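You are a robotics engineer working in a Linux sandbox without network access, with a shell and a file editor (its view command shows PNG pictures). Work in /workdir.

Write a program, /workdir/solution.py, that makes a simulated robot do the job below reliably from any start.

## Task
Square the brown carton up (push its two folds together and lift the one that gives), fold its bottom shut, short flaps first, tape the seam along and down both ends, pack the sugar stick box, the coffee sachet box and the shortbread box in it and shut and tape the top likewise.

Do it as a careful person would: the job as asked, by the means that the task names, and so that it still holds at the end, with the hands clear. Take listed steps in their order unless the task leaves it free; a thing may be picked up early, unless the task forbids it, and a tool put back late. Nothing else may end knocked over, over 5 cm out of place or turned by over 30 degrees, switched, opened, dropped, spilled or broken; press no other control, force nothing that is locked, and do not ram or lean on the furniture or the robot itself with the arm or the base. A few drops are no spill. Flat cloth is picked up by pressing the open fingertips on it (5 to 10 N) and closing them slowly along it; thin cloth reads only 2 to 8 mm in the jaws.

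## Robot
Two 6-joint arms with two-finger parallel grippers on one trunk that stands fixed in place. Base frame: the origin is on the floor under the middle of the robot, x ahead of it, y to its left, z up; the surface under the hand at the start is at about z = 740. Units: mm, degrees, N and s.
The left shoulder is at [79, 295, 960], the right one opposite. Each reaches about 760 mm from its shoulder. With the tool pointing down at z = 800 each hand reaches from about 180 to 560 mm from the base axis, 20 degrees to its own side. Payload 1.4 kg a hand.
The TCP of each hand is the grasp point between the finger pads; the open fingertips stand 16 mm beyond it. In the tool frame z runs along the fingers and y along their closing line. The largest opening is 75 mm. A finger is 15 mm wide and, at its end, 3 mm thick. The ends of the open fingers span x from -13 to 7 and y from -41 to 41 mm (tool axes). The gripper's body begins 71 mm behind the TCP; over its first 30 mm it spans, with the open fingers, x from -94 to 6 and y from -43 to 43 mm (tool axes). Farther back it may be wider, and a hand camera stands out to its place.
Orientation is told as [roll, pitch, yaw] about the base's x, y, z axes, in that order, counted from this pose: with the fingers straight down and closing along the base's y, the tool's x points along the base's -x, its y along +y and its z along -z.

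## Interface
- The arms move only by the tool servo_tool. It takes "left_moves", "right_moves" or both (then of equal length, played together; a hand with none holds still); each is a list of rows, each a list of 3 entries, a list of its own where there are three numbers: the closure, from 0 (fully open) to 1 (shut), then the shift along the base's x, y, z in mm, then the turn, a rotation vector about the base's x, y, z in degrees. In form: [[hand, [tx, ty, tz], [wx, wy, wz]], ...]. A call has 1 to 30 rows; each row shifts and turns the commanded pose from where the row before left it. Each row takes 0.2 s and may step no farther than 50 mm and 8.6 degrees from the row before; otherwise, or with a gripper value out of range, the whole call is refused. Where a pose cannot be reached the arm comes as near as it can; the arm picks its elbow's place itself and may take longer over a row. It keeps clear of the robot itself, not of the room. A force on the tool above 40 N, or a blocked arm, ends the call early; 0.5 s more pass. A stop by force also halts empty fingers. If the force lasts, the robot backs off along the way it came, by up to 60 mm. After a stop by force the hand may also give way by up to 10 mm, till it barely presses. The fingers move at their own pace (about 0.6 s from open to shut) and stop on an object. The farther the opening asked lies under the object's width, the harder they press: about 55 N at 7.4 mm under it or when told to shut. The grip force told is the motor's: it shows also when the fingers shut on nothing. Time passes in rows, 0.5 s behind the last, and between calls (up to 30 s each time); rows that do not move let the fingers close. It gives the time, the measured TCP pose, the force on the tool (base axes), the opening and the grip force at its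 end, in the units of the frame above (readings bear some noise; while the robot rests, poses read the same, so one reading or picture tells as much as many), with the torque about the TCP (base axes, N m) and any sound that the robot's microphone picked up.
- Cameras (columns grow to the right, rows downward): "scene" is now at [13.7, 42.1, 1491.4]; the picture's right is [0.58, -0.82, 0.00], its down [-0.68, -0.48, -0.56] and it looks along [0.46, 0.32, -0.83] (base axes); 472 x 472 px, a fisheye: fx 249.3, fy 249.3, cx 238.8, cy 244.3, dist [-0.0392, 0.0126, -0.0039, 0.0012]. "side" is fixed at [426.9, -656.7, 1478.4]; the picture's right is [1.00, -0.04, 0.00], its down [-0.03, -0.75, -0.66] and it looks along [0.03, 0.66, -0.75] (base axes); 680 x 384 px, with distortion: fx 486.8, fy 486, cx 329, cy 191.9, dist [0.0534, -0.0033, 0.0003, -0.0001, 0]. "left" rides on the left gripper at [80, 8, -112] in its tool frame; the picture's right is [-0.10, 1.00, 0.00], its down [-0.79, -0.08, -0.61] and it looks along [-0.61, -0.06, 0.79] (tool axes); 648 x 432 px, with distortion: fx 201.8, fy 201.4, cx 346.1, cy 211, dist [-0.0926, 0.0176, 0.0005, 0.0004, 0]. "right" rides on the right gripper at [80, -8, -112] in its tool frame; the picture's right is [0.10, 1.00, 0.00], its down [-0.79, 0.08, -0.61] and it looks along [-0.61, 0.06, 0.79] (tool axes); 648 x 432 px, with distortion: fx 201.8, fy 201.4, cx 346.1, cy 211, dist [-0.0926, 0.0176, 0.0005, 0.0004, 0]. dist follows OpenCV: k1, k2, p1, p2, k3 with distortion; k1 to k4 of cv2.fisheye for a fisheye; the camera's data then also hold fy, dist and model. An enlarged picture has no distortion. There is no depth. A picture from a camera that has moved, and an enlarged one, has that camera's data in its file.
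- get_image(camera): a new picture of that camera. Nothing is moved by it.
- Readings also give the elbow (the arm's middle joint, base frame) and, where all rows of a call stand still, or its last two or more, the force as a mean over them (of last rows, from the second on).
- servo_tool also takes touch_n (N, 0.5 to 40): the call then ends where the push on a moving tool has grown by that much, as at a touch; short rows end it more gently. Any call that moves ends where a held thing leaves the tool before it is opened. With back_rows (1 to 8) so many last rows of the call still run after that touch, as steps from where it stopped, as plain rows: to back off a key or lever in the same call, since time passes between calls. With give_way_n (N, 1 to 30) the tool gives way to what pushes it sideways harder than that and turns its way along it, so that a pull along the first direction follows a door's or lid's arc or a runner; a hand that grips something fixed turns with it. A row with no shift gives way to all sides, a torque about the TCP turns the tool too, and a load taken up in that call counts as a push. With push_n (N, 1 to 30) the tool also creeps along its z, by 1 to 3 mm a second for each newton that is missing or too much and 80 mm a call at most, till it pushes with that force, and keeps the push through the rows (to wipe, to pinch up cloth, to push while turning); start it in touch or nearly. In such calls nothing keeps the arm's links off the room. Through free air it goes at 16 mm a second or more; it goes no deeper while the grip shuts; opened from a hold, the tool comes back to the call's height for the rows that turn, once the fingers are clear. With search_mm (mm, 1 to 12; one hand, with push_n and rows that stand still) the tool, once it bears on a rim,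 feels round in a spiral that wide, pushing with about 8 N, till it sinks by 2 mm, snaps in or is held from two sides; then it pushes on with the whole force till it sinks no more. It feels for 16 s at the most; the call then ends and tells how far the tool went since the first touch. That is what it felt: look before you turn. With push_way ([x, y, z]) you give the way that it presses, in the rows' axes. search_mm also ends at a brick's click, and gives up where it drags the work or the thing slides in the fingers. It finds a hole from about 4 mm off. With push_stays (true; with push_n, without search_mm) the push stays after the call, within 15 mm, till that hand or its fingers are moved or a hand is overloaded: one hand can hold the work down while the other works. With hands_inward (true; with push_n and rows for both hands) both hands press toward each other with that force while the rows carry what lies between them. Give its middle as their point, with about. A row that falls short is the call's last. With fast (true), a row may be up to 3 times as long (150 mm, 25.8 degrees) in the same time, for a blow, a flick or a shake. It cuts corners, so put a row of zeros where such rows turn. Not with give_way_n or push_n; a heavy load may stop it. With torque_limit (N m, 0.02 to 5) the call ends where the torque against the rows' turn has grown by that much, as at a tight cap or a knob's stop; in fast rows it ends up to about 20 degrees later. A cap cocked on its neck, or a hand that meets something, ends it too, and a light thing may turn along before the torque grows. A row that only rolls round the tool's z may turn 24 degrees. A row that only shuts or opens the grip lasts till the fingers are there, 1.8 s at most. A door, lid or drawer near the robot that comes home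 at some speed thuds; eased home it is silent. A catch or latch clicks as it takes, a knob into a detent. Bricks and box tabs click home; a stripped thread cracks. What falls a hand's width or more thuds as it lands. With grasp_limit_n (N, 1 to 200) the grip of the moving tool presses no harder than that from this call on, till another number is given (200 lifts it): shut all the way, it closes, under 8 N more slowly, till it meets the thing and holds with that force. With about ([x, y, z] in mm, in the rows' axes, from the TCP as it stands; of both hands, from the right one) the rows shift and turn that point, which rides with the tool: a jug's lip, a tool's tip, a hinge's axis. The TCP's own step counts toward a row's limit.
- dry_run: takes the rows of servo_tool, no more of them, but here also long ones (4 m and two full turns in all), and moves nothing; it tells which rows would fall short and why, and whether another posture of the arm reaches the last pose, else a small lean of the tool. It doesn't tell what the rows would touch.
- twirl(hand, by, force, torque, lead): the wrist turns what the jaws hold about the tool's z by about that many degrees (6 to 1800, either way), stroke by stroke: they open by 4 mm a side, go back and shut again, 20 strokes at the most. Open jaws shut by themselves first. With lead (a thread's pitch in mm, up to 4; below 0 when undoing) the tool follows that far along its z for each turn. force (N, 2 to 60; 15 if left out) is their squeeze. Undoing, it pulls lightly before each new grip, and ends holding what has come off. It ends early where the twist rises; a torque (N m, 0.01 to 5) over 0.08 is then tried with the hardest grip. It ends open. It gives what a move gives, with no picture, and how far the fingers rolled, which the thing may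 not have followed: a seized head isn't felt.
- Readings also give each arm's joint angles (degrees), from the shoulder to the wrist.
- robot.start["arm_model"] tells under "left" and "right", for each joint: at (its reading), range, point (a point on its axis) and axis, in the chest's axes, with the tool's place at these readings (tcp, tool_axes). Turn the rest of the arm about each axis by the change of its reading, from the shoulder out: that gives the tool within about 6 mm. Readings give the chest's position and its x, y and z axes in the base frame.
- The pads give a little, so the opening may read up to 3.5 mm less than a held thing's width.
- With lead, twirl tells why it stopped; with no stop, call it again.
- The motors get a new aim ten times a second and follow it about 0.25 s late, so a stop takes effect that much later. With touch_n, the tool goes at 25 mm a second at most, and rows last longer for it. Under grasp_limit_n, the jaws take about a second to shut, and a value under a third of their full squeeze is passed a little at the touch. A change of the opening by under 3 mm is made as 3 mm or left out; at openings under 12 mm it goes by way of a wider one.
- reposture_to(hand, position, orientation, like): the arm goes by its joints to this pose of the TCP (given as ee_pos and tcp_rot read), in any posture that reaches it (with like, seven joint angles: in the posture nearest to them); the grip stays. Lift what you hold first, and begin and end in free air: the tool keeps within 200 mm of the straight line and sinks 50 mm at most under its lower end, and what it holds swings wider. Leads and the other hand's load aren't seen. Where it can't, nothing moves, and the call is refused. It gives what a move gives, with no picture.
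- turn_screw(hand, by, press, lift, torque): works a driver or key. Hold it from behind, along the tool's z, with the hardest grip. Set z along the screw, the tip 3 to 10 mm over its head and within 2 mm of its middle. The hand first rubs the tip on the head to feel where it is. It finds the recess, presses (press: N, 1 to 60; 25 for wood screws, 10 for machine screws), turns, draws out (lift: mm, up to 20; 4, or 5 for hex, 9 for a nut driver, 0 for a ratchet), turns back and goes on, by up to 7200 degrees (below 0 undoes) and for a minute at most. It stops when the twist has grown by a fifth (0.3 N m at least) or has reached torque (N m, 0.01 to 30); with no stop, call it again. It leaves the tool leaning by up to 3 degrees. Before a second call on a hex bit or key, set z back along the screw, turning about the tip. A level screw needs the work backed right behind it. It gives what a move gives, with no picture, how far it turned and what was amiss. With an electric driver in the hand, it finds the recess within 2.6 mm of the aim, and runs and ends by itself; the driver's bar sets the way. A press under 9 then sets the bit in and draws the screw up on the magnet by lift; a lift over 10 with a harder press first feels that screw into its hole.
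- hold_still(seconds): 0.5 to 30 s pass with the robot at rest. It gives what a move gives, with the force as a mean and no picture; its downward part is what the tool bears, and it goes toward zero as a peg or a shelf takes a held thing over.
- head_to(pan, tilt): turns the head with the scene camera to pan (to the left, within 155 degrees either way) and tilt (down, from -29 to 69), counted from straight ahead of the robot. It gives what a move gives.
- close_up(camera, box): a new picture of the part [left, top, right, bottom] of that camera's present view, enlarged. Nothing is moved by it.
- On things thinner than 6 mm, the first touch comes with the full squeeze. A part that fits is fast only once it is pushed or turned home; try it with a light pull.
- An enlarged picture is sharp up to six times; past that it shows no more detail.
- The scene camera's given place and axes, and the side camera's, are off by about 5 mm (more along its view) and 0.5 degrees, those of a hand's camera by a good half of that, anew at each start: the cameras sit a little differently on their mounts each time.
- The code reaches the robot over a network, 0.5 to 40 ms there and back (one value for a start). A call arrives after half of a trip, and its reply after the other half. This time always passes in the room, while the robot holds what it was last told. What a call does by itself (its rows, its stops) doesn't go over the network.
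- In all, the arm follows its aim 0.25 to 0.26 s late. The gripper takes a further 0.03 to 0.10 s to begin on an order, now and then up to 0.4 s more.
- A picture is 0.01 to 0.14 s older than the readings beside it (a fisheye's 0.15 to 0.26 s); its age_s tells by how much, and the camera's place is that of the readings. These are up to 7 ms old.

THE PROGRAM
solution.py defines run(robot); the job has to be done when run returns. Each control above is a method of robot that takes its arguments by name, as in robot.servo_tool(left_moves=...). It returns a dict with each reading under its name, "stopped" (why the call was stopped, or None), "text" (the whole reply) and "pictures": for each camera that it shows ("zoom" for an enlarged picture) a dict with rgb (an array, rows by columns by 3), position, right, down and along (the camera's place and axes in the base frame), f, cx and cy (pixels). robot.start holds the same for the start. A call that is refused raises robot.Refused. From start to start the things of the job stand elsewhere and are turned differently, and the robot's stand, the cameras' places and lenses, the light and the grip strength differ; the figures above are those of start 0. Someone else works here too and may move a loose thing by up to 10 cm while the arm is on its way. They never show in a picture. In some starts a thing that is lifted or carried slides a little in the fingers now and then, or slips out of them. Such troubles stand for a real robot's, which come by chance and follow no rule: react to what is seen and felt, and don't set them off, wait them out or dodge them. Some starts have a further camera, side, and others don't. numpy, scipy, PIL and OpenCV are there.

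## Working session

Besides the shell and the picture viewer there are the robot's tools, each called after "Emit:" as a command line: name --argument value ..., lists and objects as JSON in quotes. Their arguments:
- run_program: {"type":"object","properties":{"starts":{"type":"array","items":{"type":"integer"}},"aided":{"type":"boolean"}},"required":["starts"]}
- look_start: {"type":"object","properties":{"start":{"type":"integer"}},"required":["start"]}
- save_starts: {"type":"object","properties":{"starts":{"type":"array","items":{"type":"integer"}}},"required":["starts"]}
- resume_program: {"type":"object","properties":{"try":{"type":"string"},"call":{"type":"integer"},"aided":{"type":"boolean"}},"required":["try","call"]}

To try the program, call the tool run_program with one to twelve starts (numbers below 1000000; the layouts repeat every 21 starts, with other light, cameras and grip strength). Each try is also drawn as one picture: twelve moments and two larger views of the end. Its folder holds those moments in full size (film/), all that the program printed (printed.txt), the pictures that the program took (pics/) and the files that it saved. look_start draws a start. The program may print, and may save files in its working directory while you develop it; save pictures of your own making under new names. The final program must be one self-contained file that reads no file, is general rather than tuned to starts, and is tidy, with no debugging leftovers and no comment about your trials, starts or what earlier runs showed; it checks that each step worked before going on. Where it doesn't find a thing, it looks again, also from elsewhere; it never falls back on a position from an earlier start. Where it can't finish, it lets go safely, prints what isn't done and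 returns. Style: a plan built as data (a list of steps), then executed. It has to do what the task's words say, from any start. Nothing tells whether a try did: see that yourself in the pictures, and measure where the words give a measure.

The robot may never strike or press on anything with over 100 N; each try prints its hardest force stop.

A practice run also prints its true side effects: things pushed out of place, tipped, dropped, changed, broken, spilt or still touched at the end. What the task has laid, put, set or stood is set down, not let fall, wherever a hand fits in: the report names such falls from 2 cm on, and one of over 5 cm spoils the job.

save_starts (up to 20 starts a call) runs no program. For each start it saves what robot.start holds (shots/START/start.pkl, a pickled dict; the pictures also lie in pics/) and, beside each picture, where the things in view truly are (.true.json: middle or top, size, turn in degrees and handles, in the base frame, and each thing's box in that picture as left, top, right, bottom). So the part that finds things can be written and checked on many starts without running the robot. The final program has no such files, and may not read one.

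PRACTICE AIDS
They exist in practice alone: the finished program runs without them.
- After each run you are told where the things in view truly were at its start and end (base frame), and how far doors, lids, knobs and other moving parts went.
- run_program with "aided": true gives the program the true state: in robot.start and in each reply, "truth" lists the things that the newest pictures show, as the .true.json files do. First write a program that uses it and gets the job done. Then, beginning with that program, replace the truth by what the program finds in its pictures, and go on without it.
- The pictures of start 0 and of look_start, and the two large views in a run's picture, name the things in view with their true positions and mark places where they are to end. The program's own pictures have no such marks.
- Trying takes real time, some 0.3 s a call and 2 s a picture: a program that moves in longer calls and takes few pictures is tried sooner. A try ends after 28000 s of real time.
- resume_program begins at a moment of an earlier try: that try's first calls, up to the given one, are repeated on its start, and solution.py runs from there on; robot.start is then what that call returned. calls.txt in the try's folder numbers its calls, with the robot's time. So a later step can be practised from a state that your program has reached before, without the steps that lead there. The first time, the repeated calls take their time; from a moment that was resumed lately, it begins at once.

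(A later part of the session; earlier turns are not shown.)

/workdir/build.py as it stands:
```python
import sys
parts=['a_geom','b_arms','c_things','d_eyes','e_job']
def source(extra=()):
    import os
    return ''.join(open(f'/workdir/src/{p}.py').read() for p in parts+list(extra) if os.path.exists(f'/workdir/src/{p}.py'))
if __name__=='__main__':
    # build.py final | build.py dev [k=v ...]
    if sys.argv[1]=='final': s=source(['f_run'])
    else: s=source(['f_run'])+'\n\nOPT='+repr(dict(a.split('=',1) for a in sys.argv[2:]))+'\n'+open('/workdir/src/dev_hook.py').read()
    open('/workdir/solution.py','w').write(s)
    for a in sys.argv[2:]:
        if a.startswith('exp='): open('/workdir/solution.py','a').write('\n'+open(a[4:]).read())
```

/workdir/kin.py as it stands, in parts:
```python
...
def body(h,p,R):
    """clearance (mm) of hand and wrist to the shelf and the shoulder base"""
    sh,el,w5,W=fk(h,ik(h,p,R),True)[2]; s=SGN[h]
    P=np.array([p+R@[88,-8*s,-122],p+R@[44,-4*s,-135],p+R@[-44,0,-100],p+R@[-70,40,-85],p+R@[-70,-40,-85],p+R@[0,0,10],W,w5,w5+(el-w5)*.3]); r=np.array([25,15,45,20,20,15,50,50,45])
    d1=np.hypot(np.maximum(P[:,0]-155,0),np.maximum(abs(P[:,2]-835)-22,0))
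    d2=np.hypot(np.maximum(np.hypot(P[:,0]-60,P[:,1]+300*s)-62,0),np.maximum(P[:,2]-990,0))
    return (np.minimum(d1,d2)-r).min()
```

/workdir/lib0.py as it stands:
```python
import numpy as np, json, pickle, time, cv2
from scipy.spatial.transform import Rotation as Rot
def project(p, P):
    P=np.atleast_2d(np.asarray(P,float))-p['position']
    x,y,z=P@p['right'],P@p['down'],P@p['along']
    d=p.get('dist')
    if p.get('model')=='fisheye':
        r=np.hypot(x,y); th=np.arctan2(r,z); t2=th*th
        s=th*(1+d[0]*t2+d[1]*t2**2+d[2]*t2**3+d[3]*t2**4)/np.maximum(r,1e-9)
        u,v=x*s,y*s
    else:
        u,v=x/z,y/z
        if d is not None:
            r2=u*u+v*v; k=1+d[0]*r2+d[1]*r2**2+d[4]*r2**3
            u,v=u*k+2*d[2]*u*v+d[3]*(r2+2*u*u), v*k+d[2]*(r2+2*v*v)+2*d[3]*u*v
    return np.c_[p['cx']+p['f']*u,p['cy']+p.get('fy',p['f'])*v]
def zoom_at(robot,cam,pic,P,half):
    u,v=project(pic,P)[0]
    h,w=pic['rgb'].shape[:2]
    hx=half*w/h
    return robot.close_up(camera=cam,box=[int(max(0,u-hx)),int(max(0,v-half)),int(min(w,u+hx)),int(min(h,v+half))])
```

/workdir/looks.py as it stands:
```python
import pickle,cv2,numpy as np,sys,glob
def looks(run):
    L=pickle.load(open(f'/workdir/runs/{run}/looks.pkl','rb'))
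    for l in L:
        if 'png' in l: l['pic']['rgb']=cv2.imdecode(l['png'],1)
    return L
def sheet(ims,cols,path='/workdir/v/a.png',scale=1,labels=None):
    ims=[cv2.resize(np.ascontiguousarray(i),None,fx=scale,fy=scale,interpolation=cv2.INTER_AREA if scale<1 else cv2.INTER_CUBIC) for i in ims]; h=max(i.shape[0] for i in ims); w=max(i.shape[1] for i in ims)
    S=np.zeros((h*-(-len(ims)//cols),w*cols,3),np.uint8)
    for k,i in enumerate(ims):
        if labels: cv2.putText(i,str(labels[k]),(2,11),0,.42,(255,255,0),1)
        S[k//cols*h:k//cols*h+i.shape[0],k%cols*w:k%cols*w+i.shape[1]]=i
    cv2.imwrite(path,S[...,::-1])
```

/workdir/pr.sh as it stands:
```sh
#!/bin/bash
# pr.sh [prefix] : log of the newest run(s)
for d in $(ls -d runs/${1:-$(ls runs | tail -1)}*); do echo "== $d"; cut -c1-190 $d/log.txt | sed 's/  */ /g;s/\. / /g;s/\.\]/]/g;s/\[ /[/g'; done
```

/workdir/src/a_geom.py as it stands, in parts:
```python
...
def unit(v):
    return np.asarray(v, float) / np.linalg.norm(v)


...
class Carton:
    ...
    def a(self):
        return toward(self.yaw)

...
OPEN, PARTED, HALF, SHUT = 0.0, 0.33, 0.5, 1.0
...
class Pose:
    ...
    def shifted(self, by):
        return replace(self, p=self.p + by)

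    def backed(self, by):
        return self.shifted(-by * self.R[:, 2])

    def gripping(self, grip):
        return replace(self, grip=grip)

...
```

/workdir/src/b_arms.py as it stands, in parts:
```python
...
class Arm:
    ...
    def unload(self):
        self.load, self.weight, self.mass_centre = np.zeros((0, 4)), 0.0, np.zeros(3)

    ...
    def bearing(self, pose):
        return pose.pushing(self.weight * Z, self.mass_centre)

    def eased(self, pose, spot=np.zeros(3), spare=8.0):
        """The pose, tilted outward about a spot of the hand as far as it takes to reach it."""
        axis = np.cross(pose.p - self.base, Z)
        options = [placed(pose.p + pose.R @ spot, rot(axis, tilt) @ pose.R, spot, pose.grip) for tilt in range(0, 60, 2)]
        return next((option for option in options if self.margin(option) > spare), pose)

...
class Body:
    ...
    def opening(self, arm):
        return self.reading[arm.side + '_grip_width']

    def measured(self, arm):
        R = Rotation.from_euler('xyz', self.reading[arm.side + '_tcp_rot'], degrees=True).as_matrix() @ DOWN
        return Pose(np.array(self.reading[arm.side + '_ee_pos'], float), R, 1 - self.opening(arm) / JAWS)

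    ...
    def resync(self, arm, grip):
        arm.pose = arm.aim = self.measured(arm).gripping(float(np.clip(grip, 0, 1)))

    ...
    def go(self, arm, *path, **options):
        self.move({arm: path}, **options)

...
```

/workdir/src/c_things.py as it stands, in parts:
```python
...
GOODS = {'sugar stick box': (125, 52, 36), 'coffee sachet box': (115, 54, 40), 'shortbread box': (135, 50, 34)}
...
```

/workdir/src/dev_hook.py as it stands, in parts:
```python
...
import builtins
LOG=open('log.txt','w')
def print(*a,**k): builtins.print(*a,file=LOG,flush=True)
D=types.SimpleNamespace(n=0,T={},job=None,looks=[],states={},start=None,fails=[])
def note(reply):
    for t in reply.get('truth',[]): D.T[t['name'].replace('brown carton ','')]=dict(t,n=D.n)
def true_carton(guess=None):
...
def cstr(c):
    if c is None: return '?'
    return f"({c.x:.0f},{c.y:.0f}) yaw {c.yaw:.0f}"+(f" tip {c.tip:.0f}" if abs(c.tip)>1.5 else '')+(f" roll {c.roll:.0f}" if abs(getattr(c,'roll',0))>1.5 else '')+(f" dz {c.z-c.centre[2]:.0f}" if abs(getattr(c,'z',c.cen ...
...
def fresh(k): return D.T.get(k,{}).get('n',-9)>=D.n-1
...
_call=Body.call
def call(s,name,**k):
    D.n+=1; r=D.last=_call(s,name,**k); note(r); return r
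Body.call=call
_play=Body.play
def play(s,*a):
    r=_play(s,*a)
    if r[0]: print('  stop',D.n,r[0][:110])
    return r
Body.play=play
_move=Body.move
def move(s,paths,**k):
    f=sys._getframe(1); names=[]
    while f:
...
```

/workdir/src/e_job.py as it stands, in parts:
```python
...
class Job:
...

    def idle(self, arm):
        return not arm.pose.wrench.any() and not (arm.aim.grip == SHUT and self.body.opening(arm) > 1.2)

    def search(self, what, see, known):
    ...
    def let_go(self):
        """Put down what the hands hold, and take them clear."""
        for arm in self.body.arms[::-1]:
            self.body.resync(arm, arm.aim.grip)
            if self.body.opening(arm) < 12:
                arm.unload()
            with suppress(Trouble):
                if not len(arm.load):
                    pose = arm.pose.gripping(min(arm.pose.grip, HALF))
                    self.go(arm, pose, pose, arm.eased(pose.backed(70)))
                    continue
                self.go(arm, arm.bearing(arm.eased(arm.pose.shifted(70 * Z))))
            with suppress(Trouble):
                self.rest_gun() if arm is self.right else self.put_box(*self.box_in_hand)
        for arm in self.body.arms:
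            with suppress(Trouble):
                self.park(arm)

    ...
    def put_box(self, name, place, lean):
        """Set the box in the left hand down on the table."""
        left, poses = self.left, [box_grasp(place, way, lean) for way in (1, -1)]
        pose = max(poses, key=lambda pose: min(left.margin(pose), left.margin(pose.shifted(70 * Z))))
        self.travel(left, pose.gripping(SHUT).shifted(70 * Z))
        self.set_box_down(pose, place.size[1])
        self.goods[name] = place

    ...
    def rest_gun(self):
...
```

```bash
cd /workdir; ./pr.sh 114_start2 | grep -v '^ *[0-9]* \(draw\|bring\|tape_s\)' ; ./pr.sh 114_start3 | grep -v '^ *[0-9]* \(draw\|bring\|tape_s\)'
```

```text
== runs/114_start2
 see 7 calibrate [-0.9 -7.7 5.3] [-0.69, 0.32, -0.04]
 see 8 room 192.0 598.0 [(array([790., -25]), np.float64(450.0))]
 see 11 gun err [-3 8.4 0.5]
0 #11 t=12 look round: (338,-130) yaw -90 tip 90 al 2 
1 #12 t=12 set the goods ready: (338,-130) yaw -90 tip 90 al 2 
2 #21 t=34 slide the carton into place: (421,-192) yaw -79 tip 90 al 2 
3 #43 t=110 square the carton up: (397,-62) yaw -81 tip 90 al 94 
4 #55 t=146 stand the carton bottom up: (454,-80) yaw -44 al 84 
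 see 56 gun err [-4.1 8.2 0 ]
 see 57 gun err [-4.9 8.2 0.2]
 see 59 gun err [-4.5 8.8 0.7]
 see 65 gun err [-5.7 8.2 0.8]
5 #65 t=161 lay the tape gun ready: (454,-80) yaw -44 al 84 
6 #96 t=230 fold the left bottom flap: (443,-64) yaw -45 l91 r19 
7 #120 t=294 fold the right bottom flap: (453,-60) yaw -41 l91 r82 f33 
8 #142 t=337 fold the long bottom flaps: (438,-84) yaw -39 l91 r90 f90 b40 
 tips 8.7 10.4
9 #158 t=359 hold the bottom shut: (437,-87) yaw -39 l91 r90 f90 b89 
 see 162 gun err [-6.3 7.7 0.8]
 see 172 roller seen-read [-21.5 6.4 2.8] turn [0.7 5.5 2.4] err [-2.8 -0.6 0.3]
10 #173 t=396 take the tape gun to the bottom: (437,-88) yaw -39 l91 r90 f90 b89 
11 #229 t=466 tape the bottom: (437,-88) yaw -39 l91 r90 f90 b90 
12 #234 t=487 lay the tape gun beside the bottom: (437,-88) yaw -39 l91 r90 f90 b90 
 tint [51 50 49 49 49 50 48 49 49 48 49 48 48 48 47 48 50 49 50 50 51 50 53 43 37 36 36 35]
13 #236 t=487 see that the bottom is taped: (437,-88) yaw -39 l91 r90 f90 b90 
 see 248 carton moved (448,-95) yaw -45 l86 r86 f90 b90 -> (465,-81) yaw -46 tip 90 
14 #248 t=523 lay the carton down: (468,-80) yaw -46 tip 90 
15 #260 t=555 stand the carton upright: (442,-66) yaw -43 
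 see 267 carton (435,-67) yaw -42 TRUE (442,-66) yaw -43 
16 #277 t=596 pack the sugar stick box: (446,-61) yaw -44 [38.7 39.8 -27.8] yaw -3 tilt 0 
 see 280 goods sho [-7.7 -3.2 -1.2]
 see 284 carton (439,-61) yaw -43 TRUE (446,-61) yaw -44 
17 #294 t=635 pack the coffee sachet box: (446,-61) yaw -44 [28.8 -26.4 -25.8] yaw 1 tilt 3 
18 #311 t=675 pack the shortbread box: (446,-61) yaw -44 [35.2 -23 11.2] yaw -1 tilt 3 
 see 312 gun err [-6.3 8.2 0.4]
19 #312 t=675 lay the tape gun ready: (446,-61) yaw -44 
 see 316 carton (440,-62) yaw -43 TRUE (446,-61) yaw -44 
20 #342 t=740 fold the left top flap: (452,-68) yaw -46 l94 r20 
21 #366 t=803 fold the right top flap: (453,-65) yaw -41 l93 r88 f36 
22 #385 t=843 fold the long top flaps: (444,-80) yaw -36 l93 r90 f90 b39 
 see 386 carton (437,-79) yaw -38 l86 r86 f90 b37 TRUE (444,-80) yaw -36 l93 r90 f90 b39
 tips 8.6 10.5
23 #401 t=866 hold the top shut: (444,-80) yaw -36 l93 r90 f90 b89 
 see 405 gun err [-6.8 8.1 0.8]
 see 414 roller seen-read [-21.7 3.3 1.1] turn [0.2 4.6 2.2] err [-1.2 -2.3 0.5]
24 #415 t=900 take the tape gun to the top: (444,-80) yaw -36 l93 r90 f90 b90 
25 #471 t=971 tape the top: (444,-80) yaw -36 l93 r90 f90 b90 
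26 #476 t=991 lay the tape gun beside the top: (444,-80) yaw -36 l93 r90 f90 b90 
 tint [50 48 50 50 50 49 48 47 48 48 48 48 48 49 49 48 49 50 50 50 51 51 51 35 33 32 32 32]
27 #478 t=991 see that the top is taped: (444,-80) yaw -36 l93 r90 f90 b90 
 see 479 gun err [-7.2 8.4 0.6]
 see 480 gun err [-6.4 8.8 0.2]
 see 482 gun err [-6.4 8.8 0.2]
 see 488 gun err [-5.1 8.6 0.3]
28 #488 t=1006 put the tape gun back: (444,-80) yaw -36 l93 r90 f90 b90 
The carton is packed and taped.
== runs/114_start3
 see 7 calibrate [0.7 -2.3 2.2] [0.51, -0.33, -0.37]
 see 8 room 288.0 606.0 [(array([870., -100]), np.float64(440.0))]
0 #11 t=9 look round: (495,-100) yaw -90 tip 90 al 2 
1 #38 t=58 set the goods ready: (495,-100) yaw -90 tip 90 al 2 
2 #54 t=88 slide the carton into place: (459,-192) yaw -80 tip 90 al 2 
3 #77 t=164 square the carton up: (438,-64) yaw -84 tip 90 al 94 
4 #89 t=199 stand the carton bottom up: (438,-71) yaw -44 
5 #99 t=215 lay the tape gun ready: (438,-71) yaw -44 
6 #130 t=283 fold the left bottom flap: (441,-68) yaw -44 l88 r21 
7 #154 t=346 fold the right bottom flap: (439,-68) yaw -43 l88 r83 f33 
8 #175 t=388 fold the long bottom flaps: (433,-88) yaw -38 l90 r90 f90 b38 
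 tips 2.1 4.2
9 #189 t=408 hold the bottom shut: (432,-88) yaw -38 l90 r90 f90 b90 
 see 203 roller seen-read [-1.6 27.6 8.8] turn [7.2 0.2 2.5] err [2.3 0.6 -1.3]
10 #204 t=444 take the tape gun to the bottom: (432,-88) yaw -38 l90 r90 f90 b90 
11 #258 t=512 tape the bottom: (432,-91) yaw -38 l90 r90 f90 b90 
12 #263 t=532 lay the tape gun beside the bottom: (432,-91) yaw -38 l90 r90 f90 b90 
 tint [49 47 48 48 49 47 49 49 48 48 49 48 46 47 46 46 47 46 46 48 49 48 50 42 34 32 34 32]
13 #265 t=532 see that the bottom is taped: (432,-91) yaw -38 l90 r90 f90 b90 
 see 277 carton moved (448,-95) yaw -45 l86 r86 f90 b90 -> (416,-212) yaw -48 tip 90 TRUE (415,-210) yaw -49 tip -90 l90 r90 f90 b90
14 #277 t=568 lay the carton down: (415,-210) yaw -49 tip 90 
 stop 281 a pose was out of reach
 !! 281 ['approach:1000', 'take_handle:1380'] a pose was out of reach
FAILED stand the carton upright: a pose was out of reach | 281 (415,-210) yaw -49 tip 90 
Could not stand the carton upright: a pose was out of reach.
 stop 286 a pose was out of reach
 !! 286 ['let_go:1012', 'run1:1866'] a pose was out of reach
 stop 294 a pose was out of reach
 !! 294 ['approach:1000', 'take_handle:1380'] a pose was out of reach
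FAILED stand the carton upright: a pose was out of reach | 294 (415,-210) yaw -49 tip 90 
Could not stand the carton upright: a pose was out of reach.
 stop 299 a pose was out of reach
 !! 299 ['let_go:1012', 'run1:1866'] a pose was out of reach
 stop 308 a pose was out of reach
 !! 308 ['approach:1000', 'take_handle:1380'] a pose was out of reach
FAILED stand the carton upright: a pose was out of reach | 308 (415,-210) yaw -49 tip 90 
Could not stand the carton upright: a pose was out of reach.
 stop 313 a pose was out of reach
 !! 313 ['let_go:1012', 'run1:1866'] a pose was out of reach
 stop 321 a pose was out of reach
 !! 321 ['approach:1000', 'take_handle:1380'] a pose was out of reach
FAILED stand the carton upright: a pose was out of reach | 321 (415,-210) yaw -49 tip 90 
Could not stand the carton upright: a pose was out of reach.
 stop 326 a pose was out of reach
 !! 326 ['let_go:1012', 'run1:1866'] a pose was out of reach
Not done: stand the carton upright, pack the sugar stick box, pack the coffee sachet box, pack the shortbread box, lay the tape gun ready, fold the left top flap, fold the right top flap, fo
```

View /workdir/runs/114_start1/film.png

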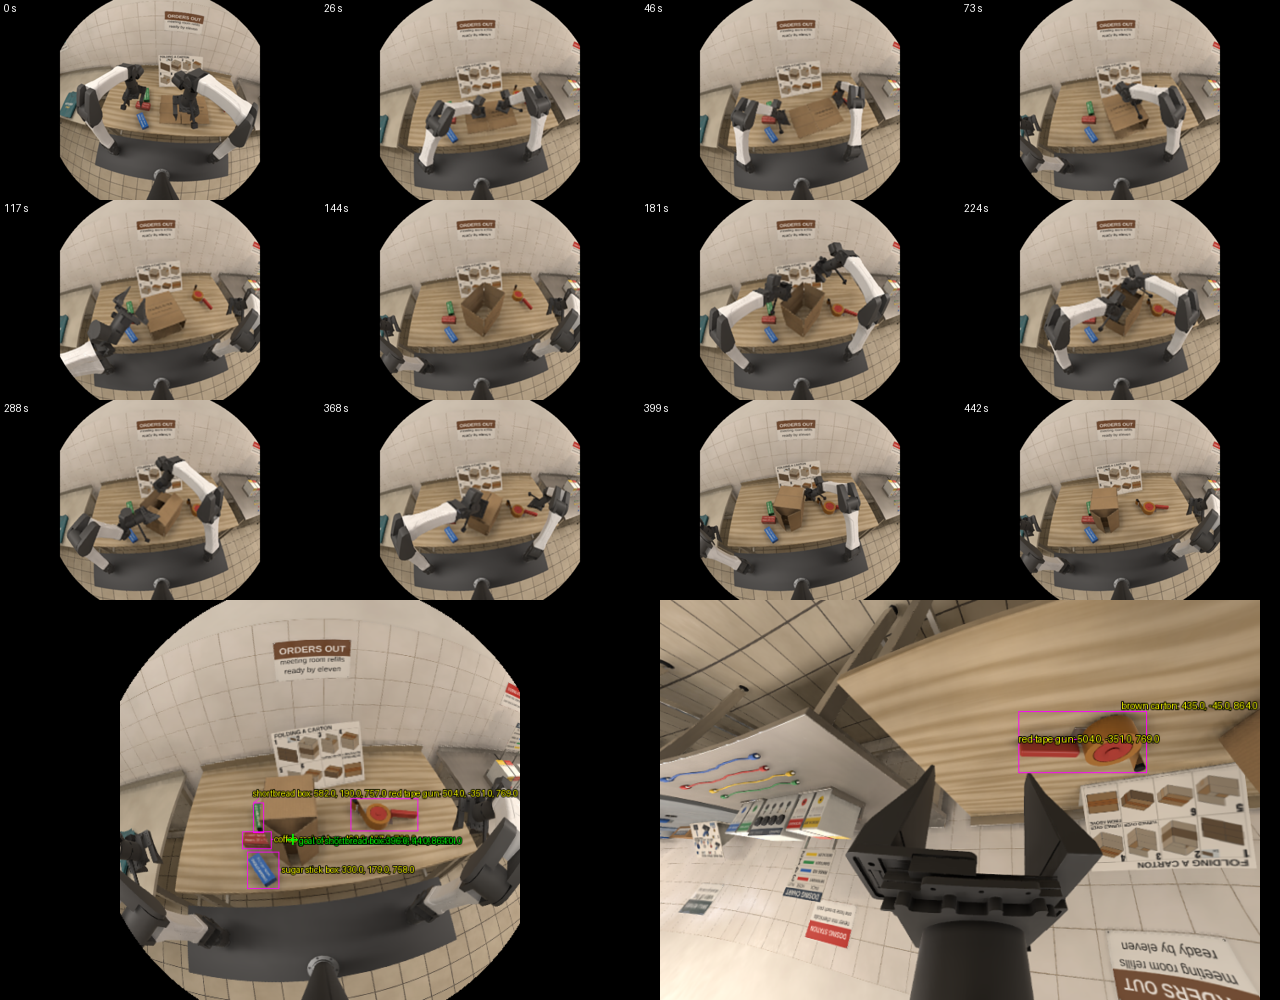

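```bash
cd /workdir; sed -n 150,175p runs/114_start1/calls.txt | cut -c1-250; ls runs/114_start1/pics | tail -30; cat pm.py
```

```text
150 349.2 s servo_tool
151 350.4 s servo_tool
152 351.7 s servo_tool
153 352.9 s servo_tool
154 354.6 s servo_tool
155 354.6 s close_up
156 361.5 s servo_tool
157 362.5 s servo_tool
158 362.5 s close_up
159 364.3 s servo_tool
160 365.7 s servo_tool
161 367.6 s servo_tool
162 369.2 s servo_tool
163 369.2 s get_image
164 369.3 s close_up
165 369.3 s get_image
166 369.3 s close_up
167 371.3 s servo_tool
168 373.0 s servo_tool
169 379.4 s servo_tool
170 384.7 s servo_tool
171 384.8 s close_up
172 385.0 s close_up
173 389.9 s servo_tool
174 391.2 s servo_tool
175 392.4 s servo_tool
229_scene.json
229_scene.png
230_zoom.json
230_zoom.png
231_side.json
231_side.png
232_zoom.json
232_zoom.png
237_zoom.json
237_zoom.png
238_scene.json
238_scene.png
239_zoom.json
239_zoom.png
240_side.json
240_side.png
241_zoom.json
241_zoom.png
246_zoom.json
246_zoom.png
247_scene.json
247_scene.png
248_zoom.json
248_zoom.png
249_side.json
249_side.png
250_zoom.json
250_zoom.png
255_zoom.json
255_zoom.png
"""post-mortem zooms of runs -> v/a.png"""
import sys,glob,cv2; from looks import sheet
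ims=[]
for r in sys.argv[1:]:
    fs=sorted(glob.glob(f'runs/{r}/pics/*_zoom.png')); ims+=[cv2.imread(f)[...,::-1] for f in fs[-3:-1]]
ims=[cv2.resize(i,None,fx=400/i.shape[0],fy=400/i.shape[0]) for i in ims]
import numpy as np
rows=[np.hstack(ims[k:k+2]) for k in range(0,len(ims),2)]; sheet(rows,min(2,len(rows)),scale=.85 if len(rows)>1 else 1.2)
```

```bash
cd /workdir; ls runs/114_start1/pics/*zoom.png | sed 's/.*\///' | tr '\n' ' '; ls runs/114_start1/film; python3 - <<'E'
import cv2,numpy as np,glob
from looks import sheet
import inspect; print(inspect.getsource(sheet))
E
```

```text
006_zoom.png 007_zoom.png 008_zoom.png 009_zoom.png 010_zoom.png 011_zoom.png 012_zoom.png 013_zoom.png 014_zoom.png 015_zoom.png 019_zoom.png 025_zoom.png 026_zoom.png 030_zoom.png 055_zoom.png 056_zoom.png 058_zoom.png 062_zoom.png 072_zoom.png 073_zoom.png 074_zoom.png 076_zoom.png 084_zoom.png 085_zoom.png 089_zoom.png 149_zoom.png 151_zoom.png 172_zoom.png 186_zoom.png 189_zoom.png 196_zoom.png 198_zoom.png 203_zoom.png 204_zoom.png 216_zoom.png 218_zoom.png 223_zoom.png 230_zoom.png 232_zoom.png 237_zoom.png 239_zoom.png 241_zoom.png 246_zoom.png 248_zoom.png 250_zoom.png 255_zoom.png 00_0s.png
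01_26s.png
02_46s.png
03_73s.png
04_117s.png
05_144s.png
06_181s.png
07_224s.png
08_288s.png
09_368s.png
10_399s.png
11_442s.png
def sheet(ims,cols,path='/workdir/v/a.png',scale=1,labels=None):
    ims=[cv2.resize(np.ascontiguousarray(i),None,fx=scale,fy=scale,interpolation=cv2.INTER_AREA if scale<1 else cv2.INTER_CUBIC) for i in ims]; h=max(i.shape[0] for i in ims); w=max(i.shape[1] for i in ims)
    S=np.zeros((h*-(-len(ims)//cols),w*cols,3),np.uint8)
    for k,i in enumerate(ims):
        if labels: cv2.putText(i,str(labels[k]),(2,11),0,.42,(255,255,0),1)
        S[k//cols*h:k//cols*h+i.shape[0],k%cols*w:k%cols*w+i.shape[1]]=i
    cv2.imwrite(path,S[...,::-1])
```

```bash
cd /workdir; python3 - <<'E'
import cv2,numpy as np,glob
from looks import sheet
ns=[189,196,198,203,204,216]
ims=[cv2.imread(f'runs/114_start1/pics/{n}_zoom.png')[...,::-1] for n in ns]
ims=[cv2.resize(i,None,fx=380/max(i.shape[:2]),fy=380/max(i.shape[:2])) for i in ims]
sheet(ims,3,labels=ns)
E
```

```text
(no output)
```

View /workdir/v/a.png

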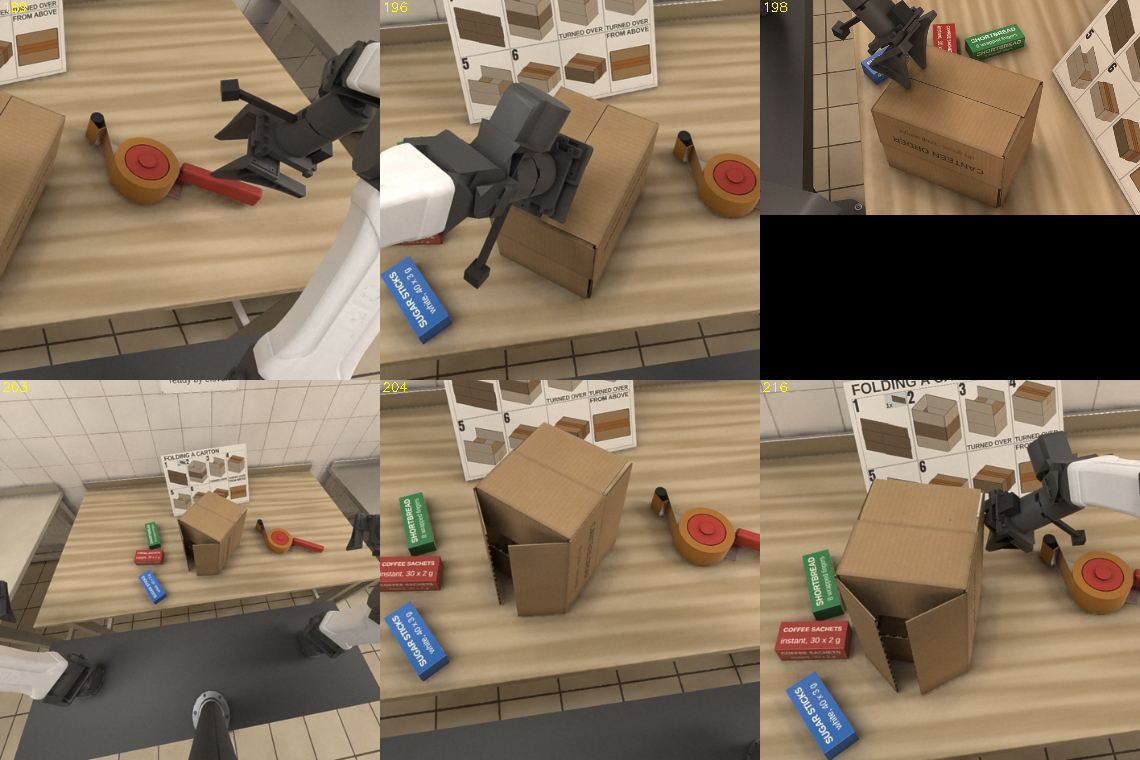

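View /workdir/runs/114_start3/film.png

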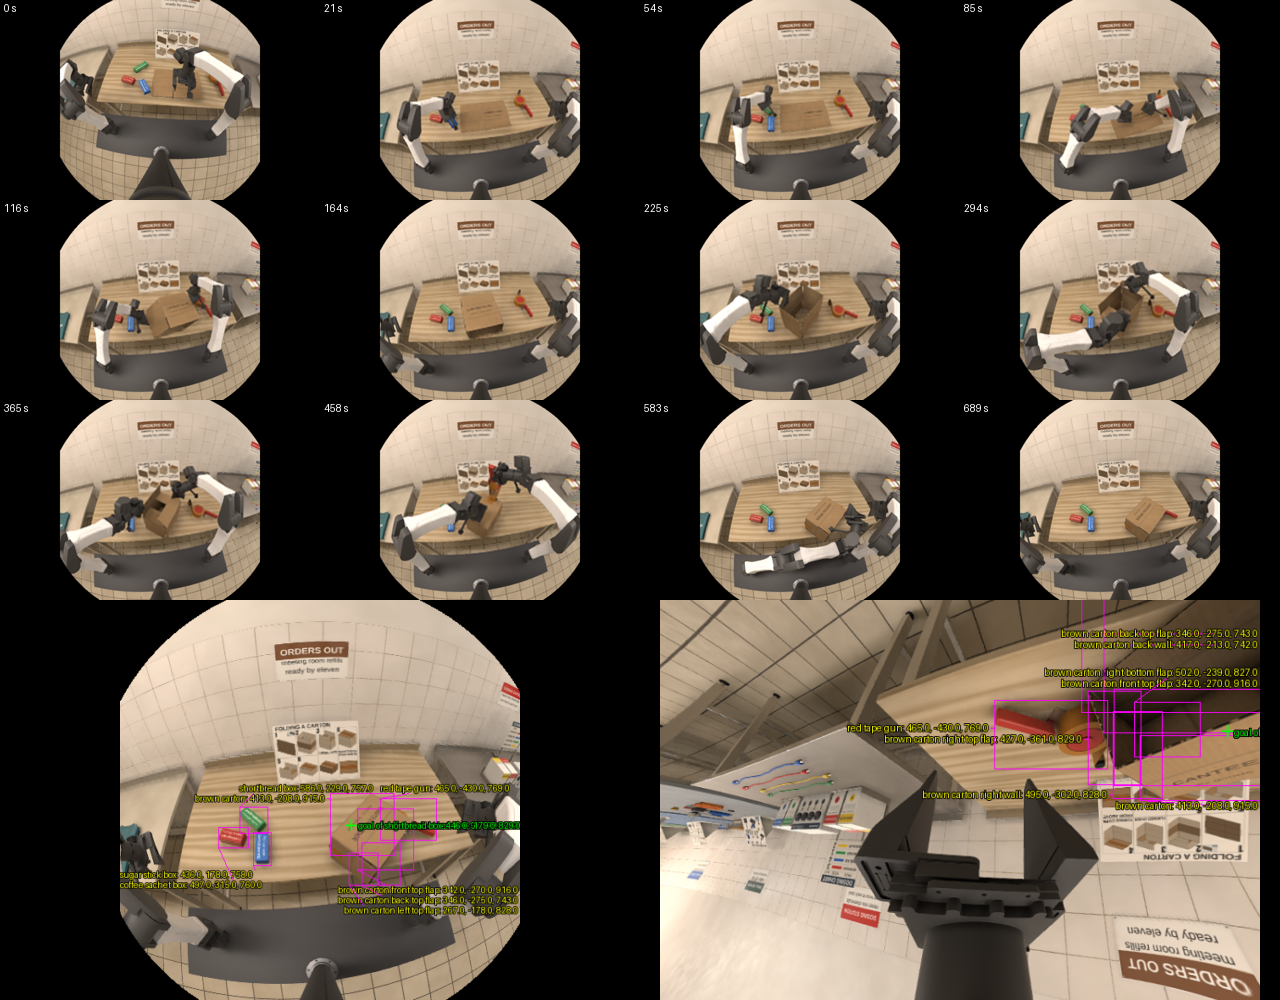

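```bash
cd /workdir; sed -n 263,283p runs/114_start3/calls.txt | cut -c1-250; head -5 runs/114_start3/calls.txt; ls runs/114_start3; cat dry2.py
```

```text
263 531.8 s servo_tool
264 531.8 s close_up
265 532.3 s close_up
266 532.4 s close_up
267 532.9 s close_up
268 540.2 s servo_tool
269 544.5 s servo_tool
270 544.5 s close_up
271 548.2 s servo_tool
272 554.7 s servo_tool
273 556.0 s servo_tool
274 559.1 s servo_tool
275 564.3 s servo_tool
276 568.2 s servo_tool
277 568.2 s close_up
278 568.8 s close_up
279 569.3 s close_up
280 576.8 s servo_tool
281 582.5 s servo_tool
282 582.5 s get_image
283 582.5 s close_up
1 2.2 s servo_tool
2 7.5 s servo_tool
3 8.7 s head_to
4 8.7 s get_image
5 8.8 s close_up
calls.txt
film
film.png
log.txt
looks.pkl
pics
printed.txt
solution.py
states.pkl
"""offline run of the plan with a fake robot and perfect eyes"""
import sys,json,glob,types,warnings; sys.path.insert(0,'/workdir'); warnings.simplefilter('ignore')
import build,numpy as np
from scipy.spatial import cKDTree
import geo
M=types.ModuleType('sol'); sys.modules['sol']=M; exec(compile(build.source(),'sol','exec'),M.__dict__); globals().update({k:v for k,v in M.__dict__.items() if not k.startswith('__')})
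np.set_printoptions(precision=1,suppress=True,linewidth=200)
EDGE=dict(enumerate([(250,735),(260,520),(200,600),(245,530),(295,440),(330,530),(240,600),(210,620),(340,470),(205,500),(265,550),(225,520),(300,520),(205,600),(340,540),(270,500),(270,500),(200,520),(230,600),(215,600),(270,460)]))
def truth(s):
    T={}
    for f in glob.glob(f'/workdir/shots/{s}/pics/*.true.json'):
        for t in json.load(open(f))['things']: T[t['name']]=t
    return T
def flat_truth(T):
    if 'brown carton left wall' in T and 'brown carton right wall' in T:
        l,r=[np.array(T['brown carton '+k+' wall']['centre']) for k in ('left','right')]; c=(l+r)/2
        return Carton(c[0],c[1],heading(r-l),90.,2.)
    for side,u in (('front',-85),('left',-120),('right',120),('back',85)):
        for end,t in (('bottom',-92),('top',92)):
            k=f'brown carton {side} {end} flap'
            if k in T:
                yaw=wrapped(heading(T[k]['axis'])+90,180)-90; c=np.array(T[k]['centre'])-u*toward(yaw)-t*toward(yaw+90); return Carton(c[0],c[1],yaw,90.,2.)
class FakeEyes:
    S=1
    def __init__(s,body): s.T=truth(s.S)
    def room(s): return types.SimpleNamespace(front=EDGE[s.S][0],left=EDGE[s.S][1],fixtures=[])
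    def carton(s,g,any):
        if g and sys._getframe(3).f_code.co_name=='lay_down' and g.x==448: return g.tumbled()[0].standing_at(g.at(0,15))
        if g: return g
        return flat_truth(s.T)
    def goods(s,g,any): return {k:g[k] or on_table(*s.T[k]['centre'][:2],s.T[k]['yaw'],GOODS[k]) for k in g}
    def gun(s,g,any): return g or on_table(602,-500,18,GUN_SIZE)
    def bare_seam(s,c): return 0
    def roller(s,h,p,a,c): return p,a
    def __getattr__(s,n): return lambda *a,**k: True
RealEyes=M.Eyes; M.Eyes=FakeEyes
def gap(L,R):
    A=geo.hand('left',L.p,L.R,75*(1-L.grip)); B=geo.hand('right',R.p,R.R,75*(1-R.grip)); fat=lambda k:16 if k in('wrist','fore') else 0
    if np.linalg.norm(L.p-R.p)>520: return (99,)
    return min((round(cKDTree(P).query(Q)[0].min()-fat(k)-fat(m)),k,m) for k,P in A.items() for m,Q in B.items())
class Fake:
    class Refused(Exception): pass
    def __init__(s):
        s.t=0; s.start={'text':'','stopped':None,'pictures':{}}
        for h,p in (('left',[330,220,1000]),('right',[270,-60,960])): s.start.update({h+'_ee_pos':p,h+'_tcp_rot':[0,0,0],h+'_grip_width':75})
    def servo_tool(s,**k):
        s.t+=.5+.2*max(len(k.get(h+'_moves',[])) for h in ('left','right')); return dict(s.start,text='heard: rip, snap')
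    def hold_still(s,seconds): s.t+=seconds; return s.start
import os
LOG=[]; CHECK=True; FING='FING' in os.environ
_move=Body.move
def line():
    f=sys._getframe(2); out=[]
    while f:
        if f.f_code.co_filename=='sol' and f.f_code.co_name not in('go','move','travel'): out.append(f'{f.f_code.co_name}:{f.f_lineno}')
        f=f.f_back
    return '<'.join(out[:2])
def move(s,paths,**k):
    job=JOB[0]; where=line(); cur={a:a.pose for a in s.arms}; aim={a:a.aim for a in s.arms}; worst={'m':(99,),'gap':(99,),'body':(99,),'err':(0,),'gun':(99,),'handle':(99,)}; hit={}
    for i in range(max(map(len,paths.values()))):
        for a,p in paths.items():
            q=p[min(i,len(p)-1)]; m=a.margin(q); worst['m']=min(worst['m'],(round(m),a.side,i,'q%d'%np.argmin(np.minimum(a.joints(q)-JOINT_LOW,JOINT_HIGH-a.joints(q)))))
            if m<0: LOG.append((where,worst,hit)); raise Trouble(f'reach {where} {worst["m"]}')
            prev=aim[a]; cur[a]=q; aim[a]=a.command(q); worst['err']=max(worst['err'],(round(np.linalg.norm(aim[a].p-q.p)),a.side))
            mid=Pose((prev.p+aim[a].p)/2,turned(turn_between(prev.R,aim[a].R)/2)@prev.R)
            worst['m']=min(worst['m'],(round(a.margin(aim[a])),a.side,i,'cmd'),(round(a.margin(mid)),a.side,i,'mid'))
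            worst['body']=min(worst['body'],(round(min(geo.body(a.side,x.p,x.R) for x in (q,aim[a]))),a.side))
            if CHECK and job.carton and not (s.opening(a)<6 and q.grip==1 and s.holding.get(a)):
                Hn=geo.hand(a.side,q.p,q.R,75*(1-q.grip))
                for j,b in enumerate(job.carton.panels()):
                    for nm,P in Hn.items():
                        d=b.distance(P).min()
                        if nm[0]=='f' and nm!='fore':
                            if FING and d<2: key=f'{a.side[0]}F/{SIDES[j//3][0]}{"Wud"[j%3]}'; hit[key]=min(hit.get(key,99),round(d))
                        elif d<5: key=f'{a.side[0]}{nm}/{SIDES[j//3][0]}{"Wud"[j%3]}'; hit[key]=min(hit.get(key,99),round(d))
        if CHECK:
            worst['gap']=min(worst['gap'],gap(aim[s.left],aim[s.right]))
            if len(s.right.load):
                G=s.right.load; P=cur[s.right].p+G[:,:3]@cur[s.right].R.T; L=cur[s.left]
                worst['gun']=min(worst['gun'],(round((cKDTree(np.concatenate(list(geo.hand('left',L.p,L.R,75*(1-L.grip)).values()))).query(P)[0]-G[:,3]).min()),))
                pl=s.left.chain(s.left.joints(L))[2]; Q=np.r_[np.linspace(pl[1],pl[2],15),np.linspace(pl[2],pl[3],15)]
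                worst['handle']=min(worst['handle'],(round((cKDTree(Q).query(P)[0]-G[:,3]).min()-36),))
    LOG.append((where,worst,hit)); _move(s,paths,**k)
REAL=(Body.measured,Body.opening); Body.move=move; Body.holding={}
Body.measured=lambda s,a:a.pose.relaxed() if a.pose else Pose(np.array(s.reading[a.side+'_ee_pos'],float),DOWN,0)
def opening(s,a):
    f=sys._getframe(1).f_code.co_name
    return {'shut_on_flap':2.8,'take_gun':21.8,'take_box':50,'idle':2.8 if a.aim and a.aim.grip==1 else 75}.get(f,75)
Body.opening=opening
JOB=[None]
_drag=Job.drag_nearer
def drag(job,name):
    P=[]; go=job.go
    def spy(arm,*p,**k): P.append(p[0].p+p[0].R@TIP); go(arm,*p,**k)
    job.go=spy; _drag(job,name); job.go=go; b=job.goods[name]; d=(P[-1]-P[0])*[1,1,0]; e=(P[0]-b.centre)*[1,1,0]; r=np.linalg.norm(e)
    w=np.exp(-np.linalg.norm(d)/60); e2=unit(unit(e)*w+unit(d)*(1-w)); c=P[-1]-e2*r
    job.goods[name]=on_table(c[0],c[1],heading(e2),b.size); print('    drag',name,b.centre[:2],'->',c[:2])
Job.drag_nearer=drag
_put=Job.put_box
def put(job,name,place,lean): print('    carry',name,job.box_in_hand[1].centre[:2],'->',place.centre[:2],round(heading(place.axes[:,0]))); _put(job,name,place,lean)
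Job.put_box=put
def show():
    for w,x,hit in LOG:
        out=[f'{k}{v}' for k,v in x.items() if (v[0]>95 if k=='err' else v[0]<{'m':4,'gap':35,'body':5,'gun':20,'handle':25}[k])]
        if out or hit: print('   ',w,*out,hit or '')
    LOG.clear()
def newjob(S):
    FakeEyes.S=S; r=Fake(); job=Job(r); JOB[0]=job; return job,r
def run(S,upto=99,quiet=False):
    job,r=newjob(S)
    for st in M.PLAN[:upto]:
        name=st.name
        try: st.action(job)
        except Trouble as e: show(); print(S,name,'TROUBLE',e); return
        show()
        if not quiet: print(S,name,'t=%.0f'%r.t)
if __name__=='__main__':
    for S in sys.argv[2:]: run(int(S),int(sys.argv[1]),len(sys.argv)>3)
```

```bash
cd /workdir; python3 - <<'E'
import re
s=open('src/dev_hook.py').read()
s=s.replace("""    D.n+=1; r=D.last=_call(s,name,**k); note(r); return r
""","""    D.n+=1; r=D.last=_call(s,name,**k); note(r)
    f=sys._getframe(1); names=[]
    while f:
        if f.f_code.co_name not in('go','move','play','run','run1','f','call','g','<module>') and f.f_code.co_filename==call.__code__.co_filename: names.append(f.f_code.co_name)
        f=f.f_back
    try: c=cstr(true_carton(D.job.carton))+('' if fresh('back wall') else '?')
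    except Exception: c='?'
    builtins.print(D.n,name[:5],'<'.join(names[:3]),'|',c,'|',*[f"{k[:3]}{np.array(D.T[k]['centre']).round().astype(int).tolist()}{D.T[k]['yaw']:.0f}{'' if fresh(k) else '?'}".replace(' ','') for k in ['red tape gun',*GOODS] if k in D.T],'|',*[f"{a.side[0]}{s.measured(a).p.round().astype(int).tolist()}{s.opening(a):.0f}".replace(' ','') for a in s.arms],*[l for l in r['text'].split('\\n') if 'heard' in l or 'reach' in l],file=TRACK,flush=True)
    return r
""")
s=s.replace("LOG=open('log.txt','w')","LOG=open('log.txt','w'); TRACK=open('track.txt','w')")
open('src/dev_hook.py','w').write(s)
s=open('src/e_job.py').read()
s=s.replace("""        for arm in self.body.arms[::-1]:
            self.body.resync(arm, arm.aim.grip)
            if self.body.opening(arm) < 12:
                arm.unload()
            with suppress(Trouble):
                if not len(arm.load):
                    pose = arm.pose.gripping(min(arm.pose.grip, HALF))
                    self.go(arm, pose, pose, arm.eased(pose.backed(70)))
                    continue
                self.go(arm, arm.bearing(arm.eased(arm.pose.shifted(70 * Z))))
""","""        for arm in self.body.arms[::-1]:
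            pose, push = self.body.measured(arm).gripping(arm.aim.grip), arm.pose.wrench[:3]
            if self.body.opening(arm) < 12:
                arm.unload()
            with suppress(Trouble):
                if len(arm.load):
                    self.go(arm, arm.bearing(pose), arm.bearing(arm.eased(pose.shifted(70 * Z))))
                elif self.gripping(arm):
                    self.go(arm, pose, *[pose.gripping(HALF)] * 2, arm.eased(pose.gripping(HALF).backed(70)))
                else:
                    self.go(arm, pose, arm.eased(pose.shifted(-70 * unit(push)) if push.any() else pose.backed(70)))
            if len(arm.load):
""")
s=s.replace("""            if len(arm.load):
            with suppress(Trouble):
                self.rest_gun() if arm is self.right else self.put_box(*self.box_in_hand)
""","""            if len(arm.load):
                with suppress(Trouble):
                    self.rest_gun() if arm is self.right else self.put_box(*self.box_in_hand)
""")
s=s.replace("""    def idle(self, arm):
        return not arm.pose.wrench.any() and not (arm.aim.grip == SHUT and self.body.opening(arm) > 1.2)
""","""    def gripping(self, arm):
        return arm.aim.grip == SHUT and self.body.opening(arm) > 1.2

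    def idle(self, arm):
        return not arm.pose.wrench.any() and not self.gripping(arm)
""")
open('src/e_job.py','w').write(s)
E
grep -n "def let_go" -A24 src/e_job.py; python3 build.py dev resume=114 steps=1
```

```text
148:    def let_go(self):
149-        """Put down what the hands hold, and take them clear."""
150-        for arm in self.body.arms[::-1]:
151-            pose, push = self.body.measured(arm).gripping(arm.aim.grip), arm.pose.wrench[:3]
152-            if self.body.opening(arm) < 12:
153-                arm.unload()
154-            with suppress(Trouble):
155-                if len(arm.load):
156-                    self.go(arm, arm.bearing(pose), arm.bearing(arm.eased(pose.shifted(70 * Z))))
157-                elif self.gripping(arm):
158-                    self.go(arm, pose, *[pose.gripping(HALF)] * 2, arm.eased(pose.gripping(HALF).backed(70)))
159-                else:
160-                    self.go(arm, pose, arm.eased(pose.shifted(-70 * unit(push)) if push.any() else pose.backed(70)))
161-            if len(arm.load):
162-                with suppress(Trouble):
163-                    self.rest_gun() if arm is self.right else self.put_box(*self.box_in_hand)
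164-        for arm in self.body.arms:
165-            with suppress(Trouble):
166-                self.park(arm)
167-
168-    def together(self, stages, **options):
169-        """Lead both hands through stages, each of which has a pose for either."""
170-        self.move({arm: [stage[arm] for stage in stages] for arm in self.body.arms}, **options)
171-
172-    def settle(self, arm, pose):
```

Emit:
resume_program --try "114_start3" --call 265 --aided true

```text
start 3: the program ran to its end; ended at 569 s after 17 calls; force stops 0; side effects: none; picture: runs/115_start3/film.png
truly, at the start (base frame, mm): brown carton middle [495.0, -15.0, 742.0], turned -90.0 degrees; sugar stick box middle [438.0, 166.0, 758.0], turned 31.0 degrees; brown carton inside top [450.0, -15.0, 828.0], turned -90.0 degrees; coffee sachet box middle [497.0, 315.0, 760.0], turned 73.0 degrees; shortbread box middle [648.0, 229.0, 757.0], turned 134.0 degrees; brown carton back bottom flap middle [401.0, -185.0, 752.0], turned to 0.0 degrees (shut 90.0, open 0.0); brown carton front bottom flap middle [401.0, -15.0, 742.0], turned to 0.0 degrees (shut 90.0, open 0.0); brown carton left bottom flap middle [405.0, 20.0, 749.0], turned to 0.0 degrees (shut 90.0, open 0.0); brown carton right bottom flap middle [405.0, -220.0, 745.0], turned to -0.0 degrees (shut 90.0, open 0.0); brown carton back wall middle [495.0, -185.0, 752.0], turned to 178.0 degrees (shut 90.0, open 0.0); brown carton left wall middle [495.0, 20.0, 749.0], turned to 2.0 degrees (shut 90.0, open 0.0); brown carton right wall middle [495.0, -220.0, 745.0], turned to 2.0 degrees (shut 90.0, open 0.0); brown carton back top flap middle [589.0, -185.0, 752.0], turned to 0.0 degrees (shut 90.0, open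 0.0); brown carton front top flap middle [589.0, -15.0, 742.0], turned to 0.0 degrees (shut 90.0, open 0.0); brown carton left top flap middle [585.0, 20.0, 749.0], turned to 0.0 degrees (shut 90.0, open 0.0); brown carton right top flap middle [585.0, -220.0, 745.0], turned to -0.0 degrees (shut 90.0, open 0.0)
truly, at the end (base frame, mm): brown carton middle [439.0, -129.0, 915.0], turned -45.0 degrees; sugar stick box middle [436.0, 178.0, 758.0], turned -1.0 degrees; brown carton inside top [470.0, -97.0, 829.0], turned -45.0 degrees; coffee sachet box middle [497.0, 315.0, 760.0], turned 73.0 degrees; shortbread box middle [586.0, 229.0, 757.0], turned -135.0 degrees; red tape gun middle [465.0, -430.0, 769.0], turned 53.0 degrees; brown carton right top flap middle [464.0, -281.0, 829.0], turned to 0.0 degrees (shut 90.0, open 0.0); brown carton front top flap middle [373.0, -195.0, 915.0], turned to -0.2 degrees (shut 90.0, open 0.0); brown carton back top flap middle [377.0, -200.0, 742.0], turned to 0.8 degrees (shut 90.0, open 0.0); brown carton right wall middle [528.0, -217.0, 828.0], turned to 87.7 degrees (shut 90.0, open 0.0)
truly, parts that move: brown carton back bottom flap turns from 90 (shut) to 0 (open) degrees: 0 at the start, -2.3 to 90.3 on the way, 90 at the end; brown carton front bottom flap turns from 90 (shut) to 0 (open) degrees: 0 at the start, -3.4 to 90.3 on the way, 90.1 at the end; brown carton left bottom flap turns from 90 (shut) to 0 (open) degrees: 0 at the start, 0 to 145.1 on the way, 89.8 at the end; brown carton right bottom flap turns from 90 (shut) to 0 (open) degrees: -0 at the start, -0 to 90 on the way, 89.8 at the end; brown carton back wall turns from 90 (shut) to 0 (open) degrees: 178 at the start, 45 to 178 on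 the way, 92.3 at the end; brown carton left wall turns from 90 (shut) to 0 (open) degrees: 2 at the start, 2 to 135 on the way, 87.7 at the end; brown carton right wall turns from 90 (shut) to 0 (open) degrees: 2 at the start, 2 to 135 on the way, 87.7 at the end; brown carton back top flap turns from 90 (shut) to 0 (open) degrees: 0 at the start, -0.3 to 5.8 on the way, 0.8 at the end
0 troubles | 14 #277 t=568 lay the carton down: (442,-131) yaw  | stops 0
```

```bash
cd /workdir; cat runs/115_start3/track.txt | cut -c1-220; ./pr.sh
```

```text
266 close look<look<carton | (432,-91) yaw -38 l90 r90 f90 b90? | red[465,-430,769]53 sug[436,178,758]-1 cof[497,315,760]73 sho[586,229,757]-135 | l[262,518,977]75 r[264,-522,976]75
267 close look<look<carton | (432,-91) yaw -38 l90 r90 f90 b90? | red[465,-430,769]53 sug[436,178,758]-1 cof[497,315,760]73 sho[586,229,757]-135 | l[262,518,977]75 r[264,-522,976]75
268 servo travel<travel<approach | (432,-91) yaw -38 l90 r90 f90 b90 | red[465,-430,769]53 sug[436,178,758]-1 cof[497,315,760]73 sho[586,229,757]-135 | l[270,-23,865]0 r[263,-522,976]75
269 servo travel<travel<approach | (432,-91) yaw -38 l90 r90 f90 b90 | red[465,-430,769]53 sug[436,178,758]-1 cof[497,315,760]73 sho[586,229,757]-135 | l[270,-23,865]0 r[536,-250,868]0
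270 close look<look<carton | (432,-91) yaw -38 l90 r90 f90 b90 | red[465,-430,769]53 sug[436,178,758]-1 cof[497,315,760]73 sho[586,229,757]-135 | l[270,-23,865]0 r[536,-250,868]0
271 servo together<follow<lay_down | (438,-92) yaw -37 l90 r90 f90 b90 | red[465,-430,769]53 sug[436,178,758]-1 cof[497,315,760]73 sho[586,229,757]-135 | l[307,-45,872]0 r[507,-221,865]0
272 servo together<follow<lay_down | (446,-103) yaw -47 tip -107 dz -23 l90 r90 f90 b90 | red[465,-430,769]53? sug[436,178,758]-1 cof[497,315,760]73 sho[586,229,757]-135 | l[361,5,901]0 r[537,-196,904]0
273 servo together<follow<lay_down | (454,-102) yaw -46 tip -110 dz -29 l90 r90 f90 b90 | red[465,-430,769]53? sug[436,178,758]-1 cof[497,315,760]73 sho[586,229,757]-135 | l[370,6,900]0 r[550,-192,897]0
274 servo together<follow<lay_down | (448,-124) yaw -44 tip -96 dz -9 l90 r90 f90 b90 | red[465,-430,769]53? sug[436,178,758]-1 cof[497,315,760]73 sho[586,229,757]-135 | l[340,38,892]0 r[573,-223,893]0
275 servo travel<travel<park | (448,-124) yaw -44 tip -96 dz -9 l90 r90 f90 b90 | red[465,-430,769]53 sug[436,178,758]-1 cof[497,315,760]73 sho[586,229,757]-135 | l[264,516,974]75 r[573,-222,893]0
276 servo travel<travel<park | (442,-131) yaw -45 tip -96 dz -11 l90 r90 f90 b90 | red[465,-430,769]53 sug[436,178,758]-1 cof[497,315,760]73 sho[586,229,757]-135 | l[263,517,975]75 r[264,-524,978]75
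277 close look<look<carton | (442,-131) yaw -45 tip -96 dz -11 l90 r90 f90 b90? | red[465,-430,769]53 sug[436,178,758]-1 cof[497,315,760]73 sho[586,229,757]-135 | l[263,517,975]75 r[264,-524,978]75
278 get_i post_mortem | (442,-131) yaw -45 tip 96 ? | red[465,-430,769]53 sug[436,178,758]-1 cof[497,315,760]73 sho[586,229,757]-135 | l[263,517,975]75 r[264,-524,978]75
279 close post_mortem | (442,-131) yaw -45 tip 96 ? | red[465,-430,769]53 sug[436,178,758]-1 cof[497,315,760]73 sho[586,229,757]-135 | l[263,517,975]75 r[264,-524,978]75
280 get_i post_mortem | (442,-131) yaw -45 tip 96 ? | red[465,-430,769]53 sug[436,178,758]-1 cof[497,315,760]73 sho[586,229,757]-135 | l[263,517,975]75 r[264,-524,978]75
281 close post_mortem | (442,-131) yaw -45 tip 96 ? | red[465,-430,769]53 sug[436,178,758]-1 cof[497,315,760]73 sho[586,229,757]-135 | l[263,517,975]75 r[264,-524,978]75
== runs/115_start3
resumed 114_start3 265
 see 277 carton moved (448,-95) yaw -45 l86 r86 f90 b90 -> (442,-133) yaw -44 tip 90 
14 #277 t=568 lay the carton down: (442,-131) yaw -45 tip 96 
```

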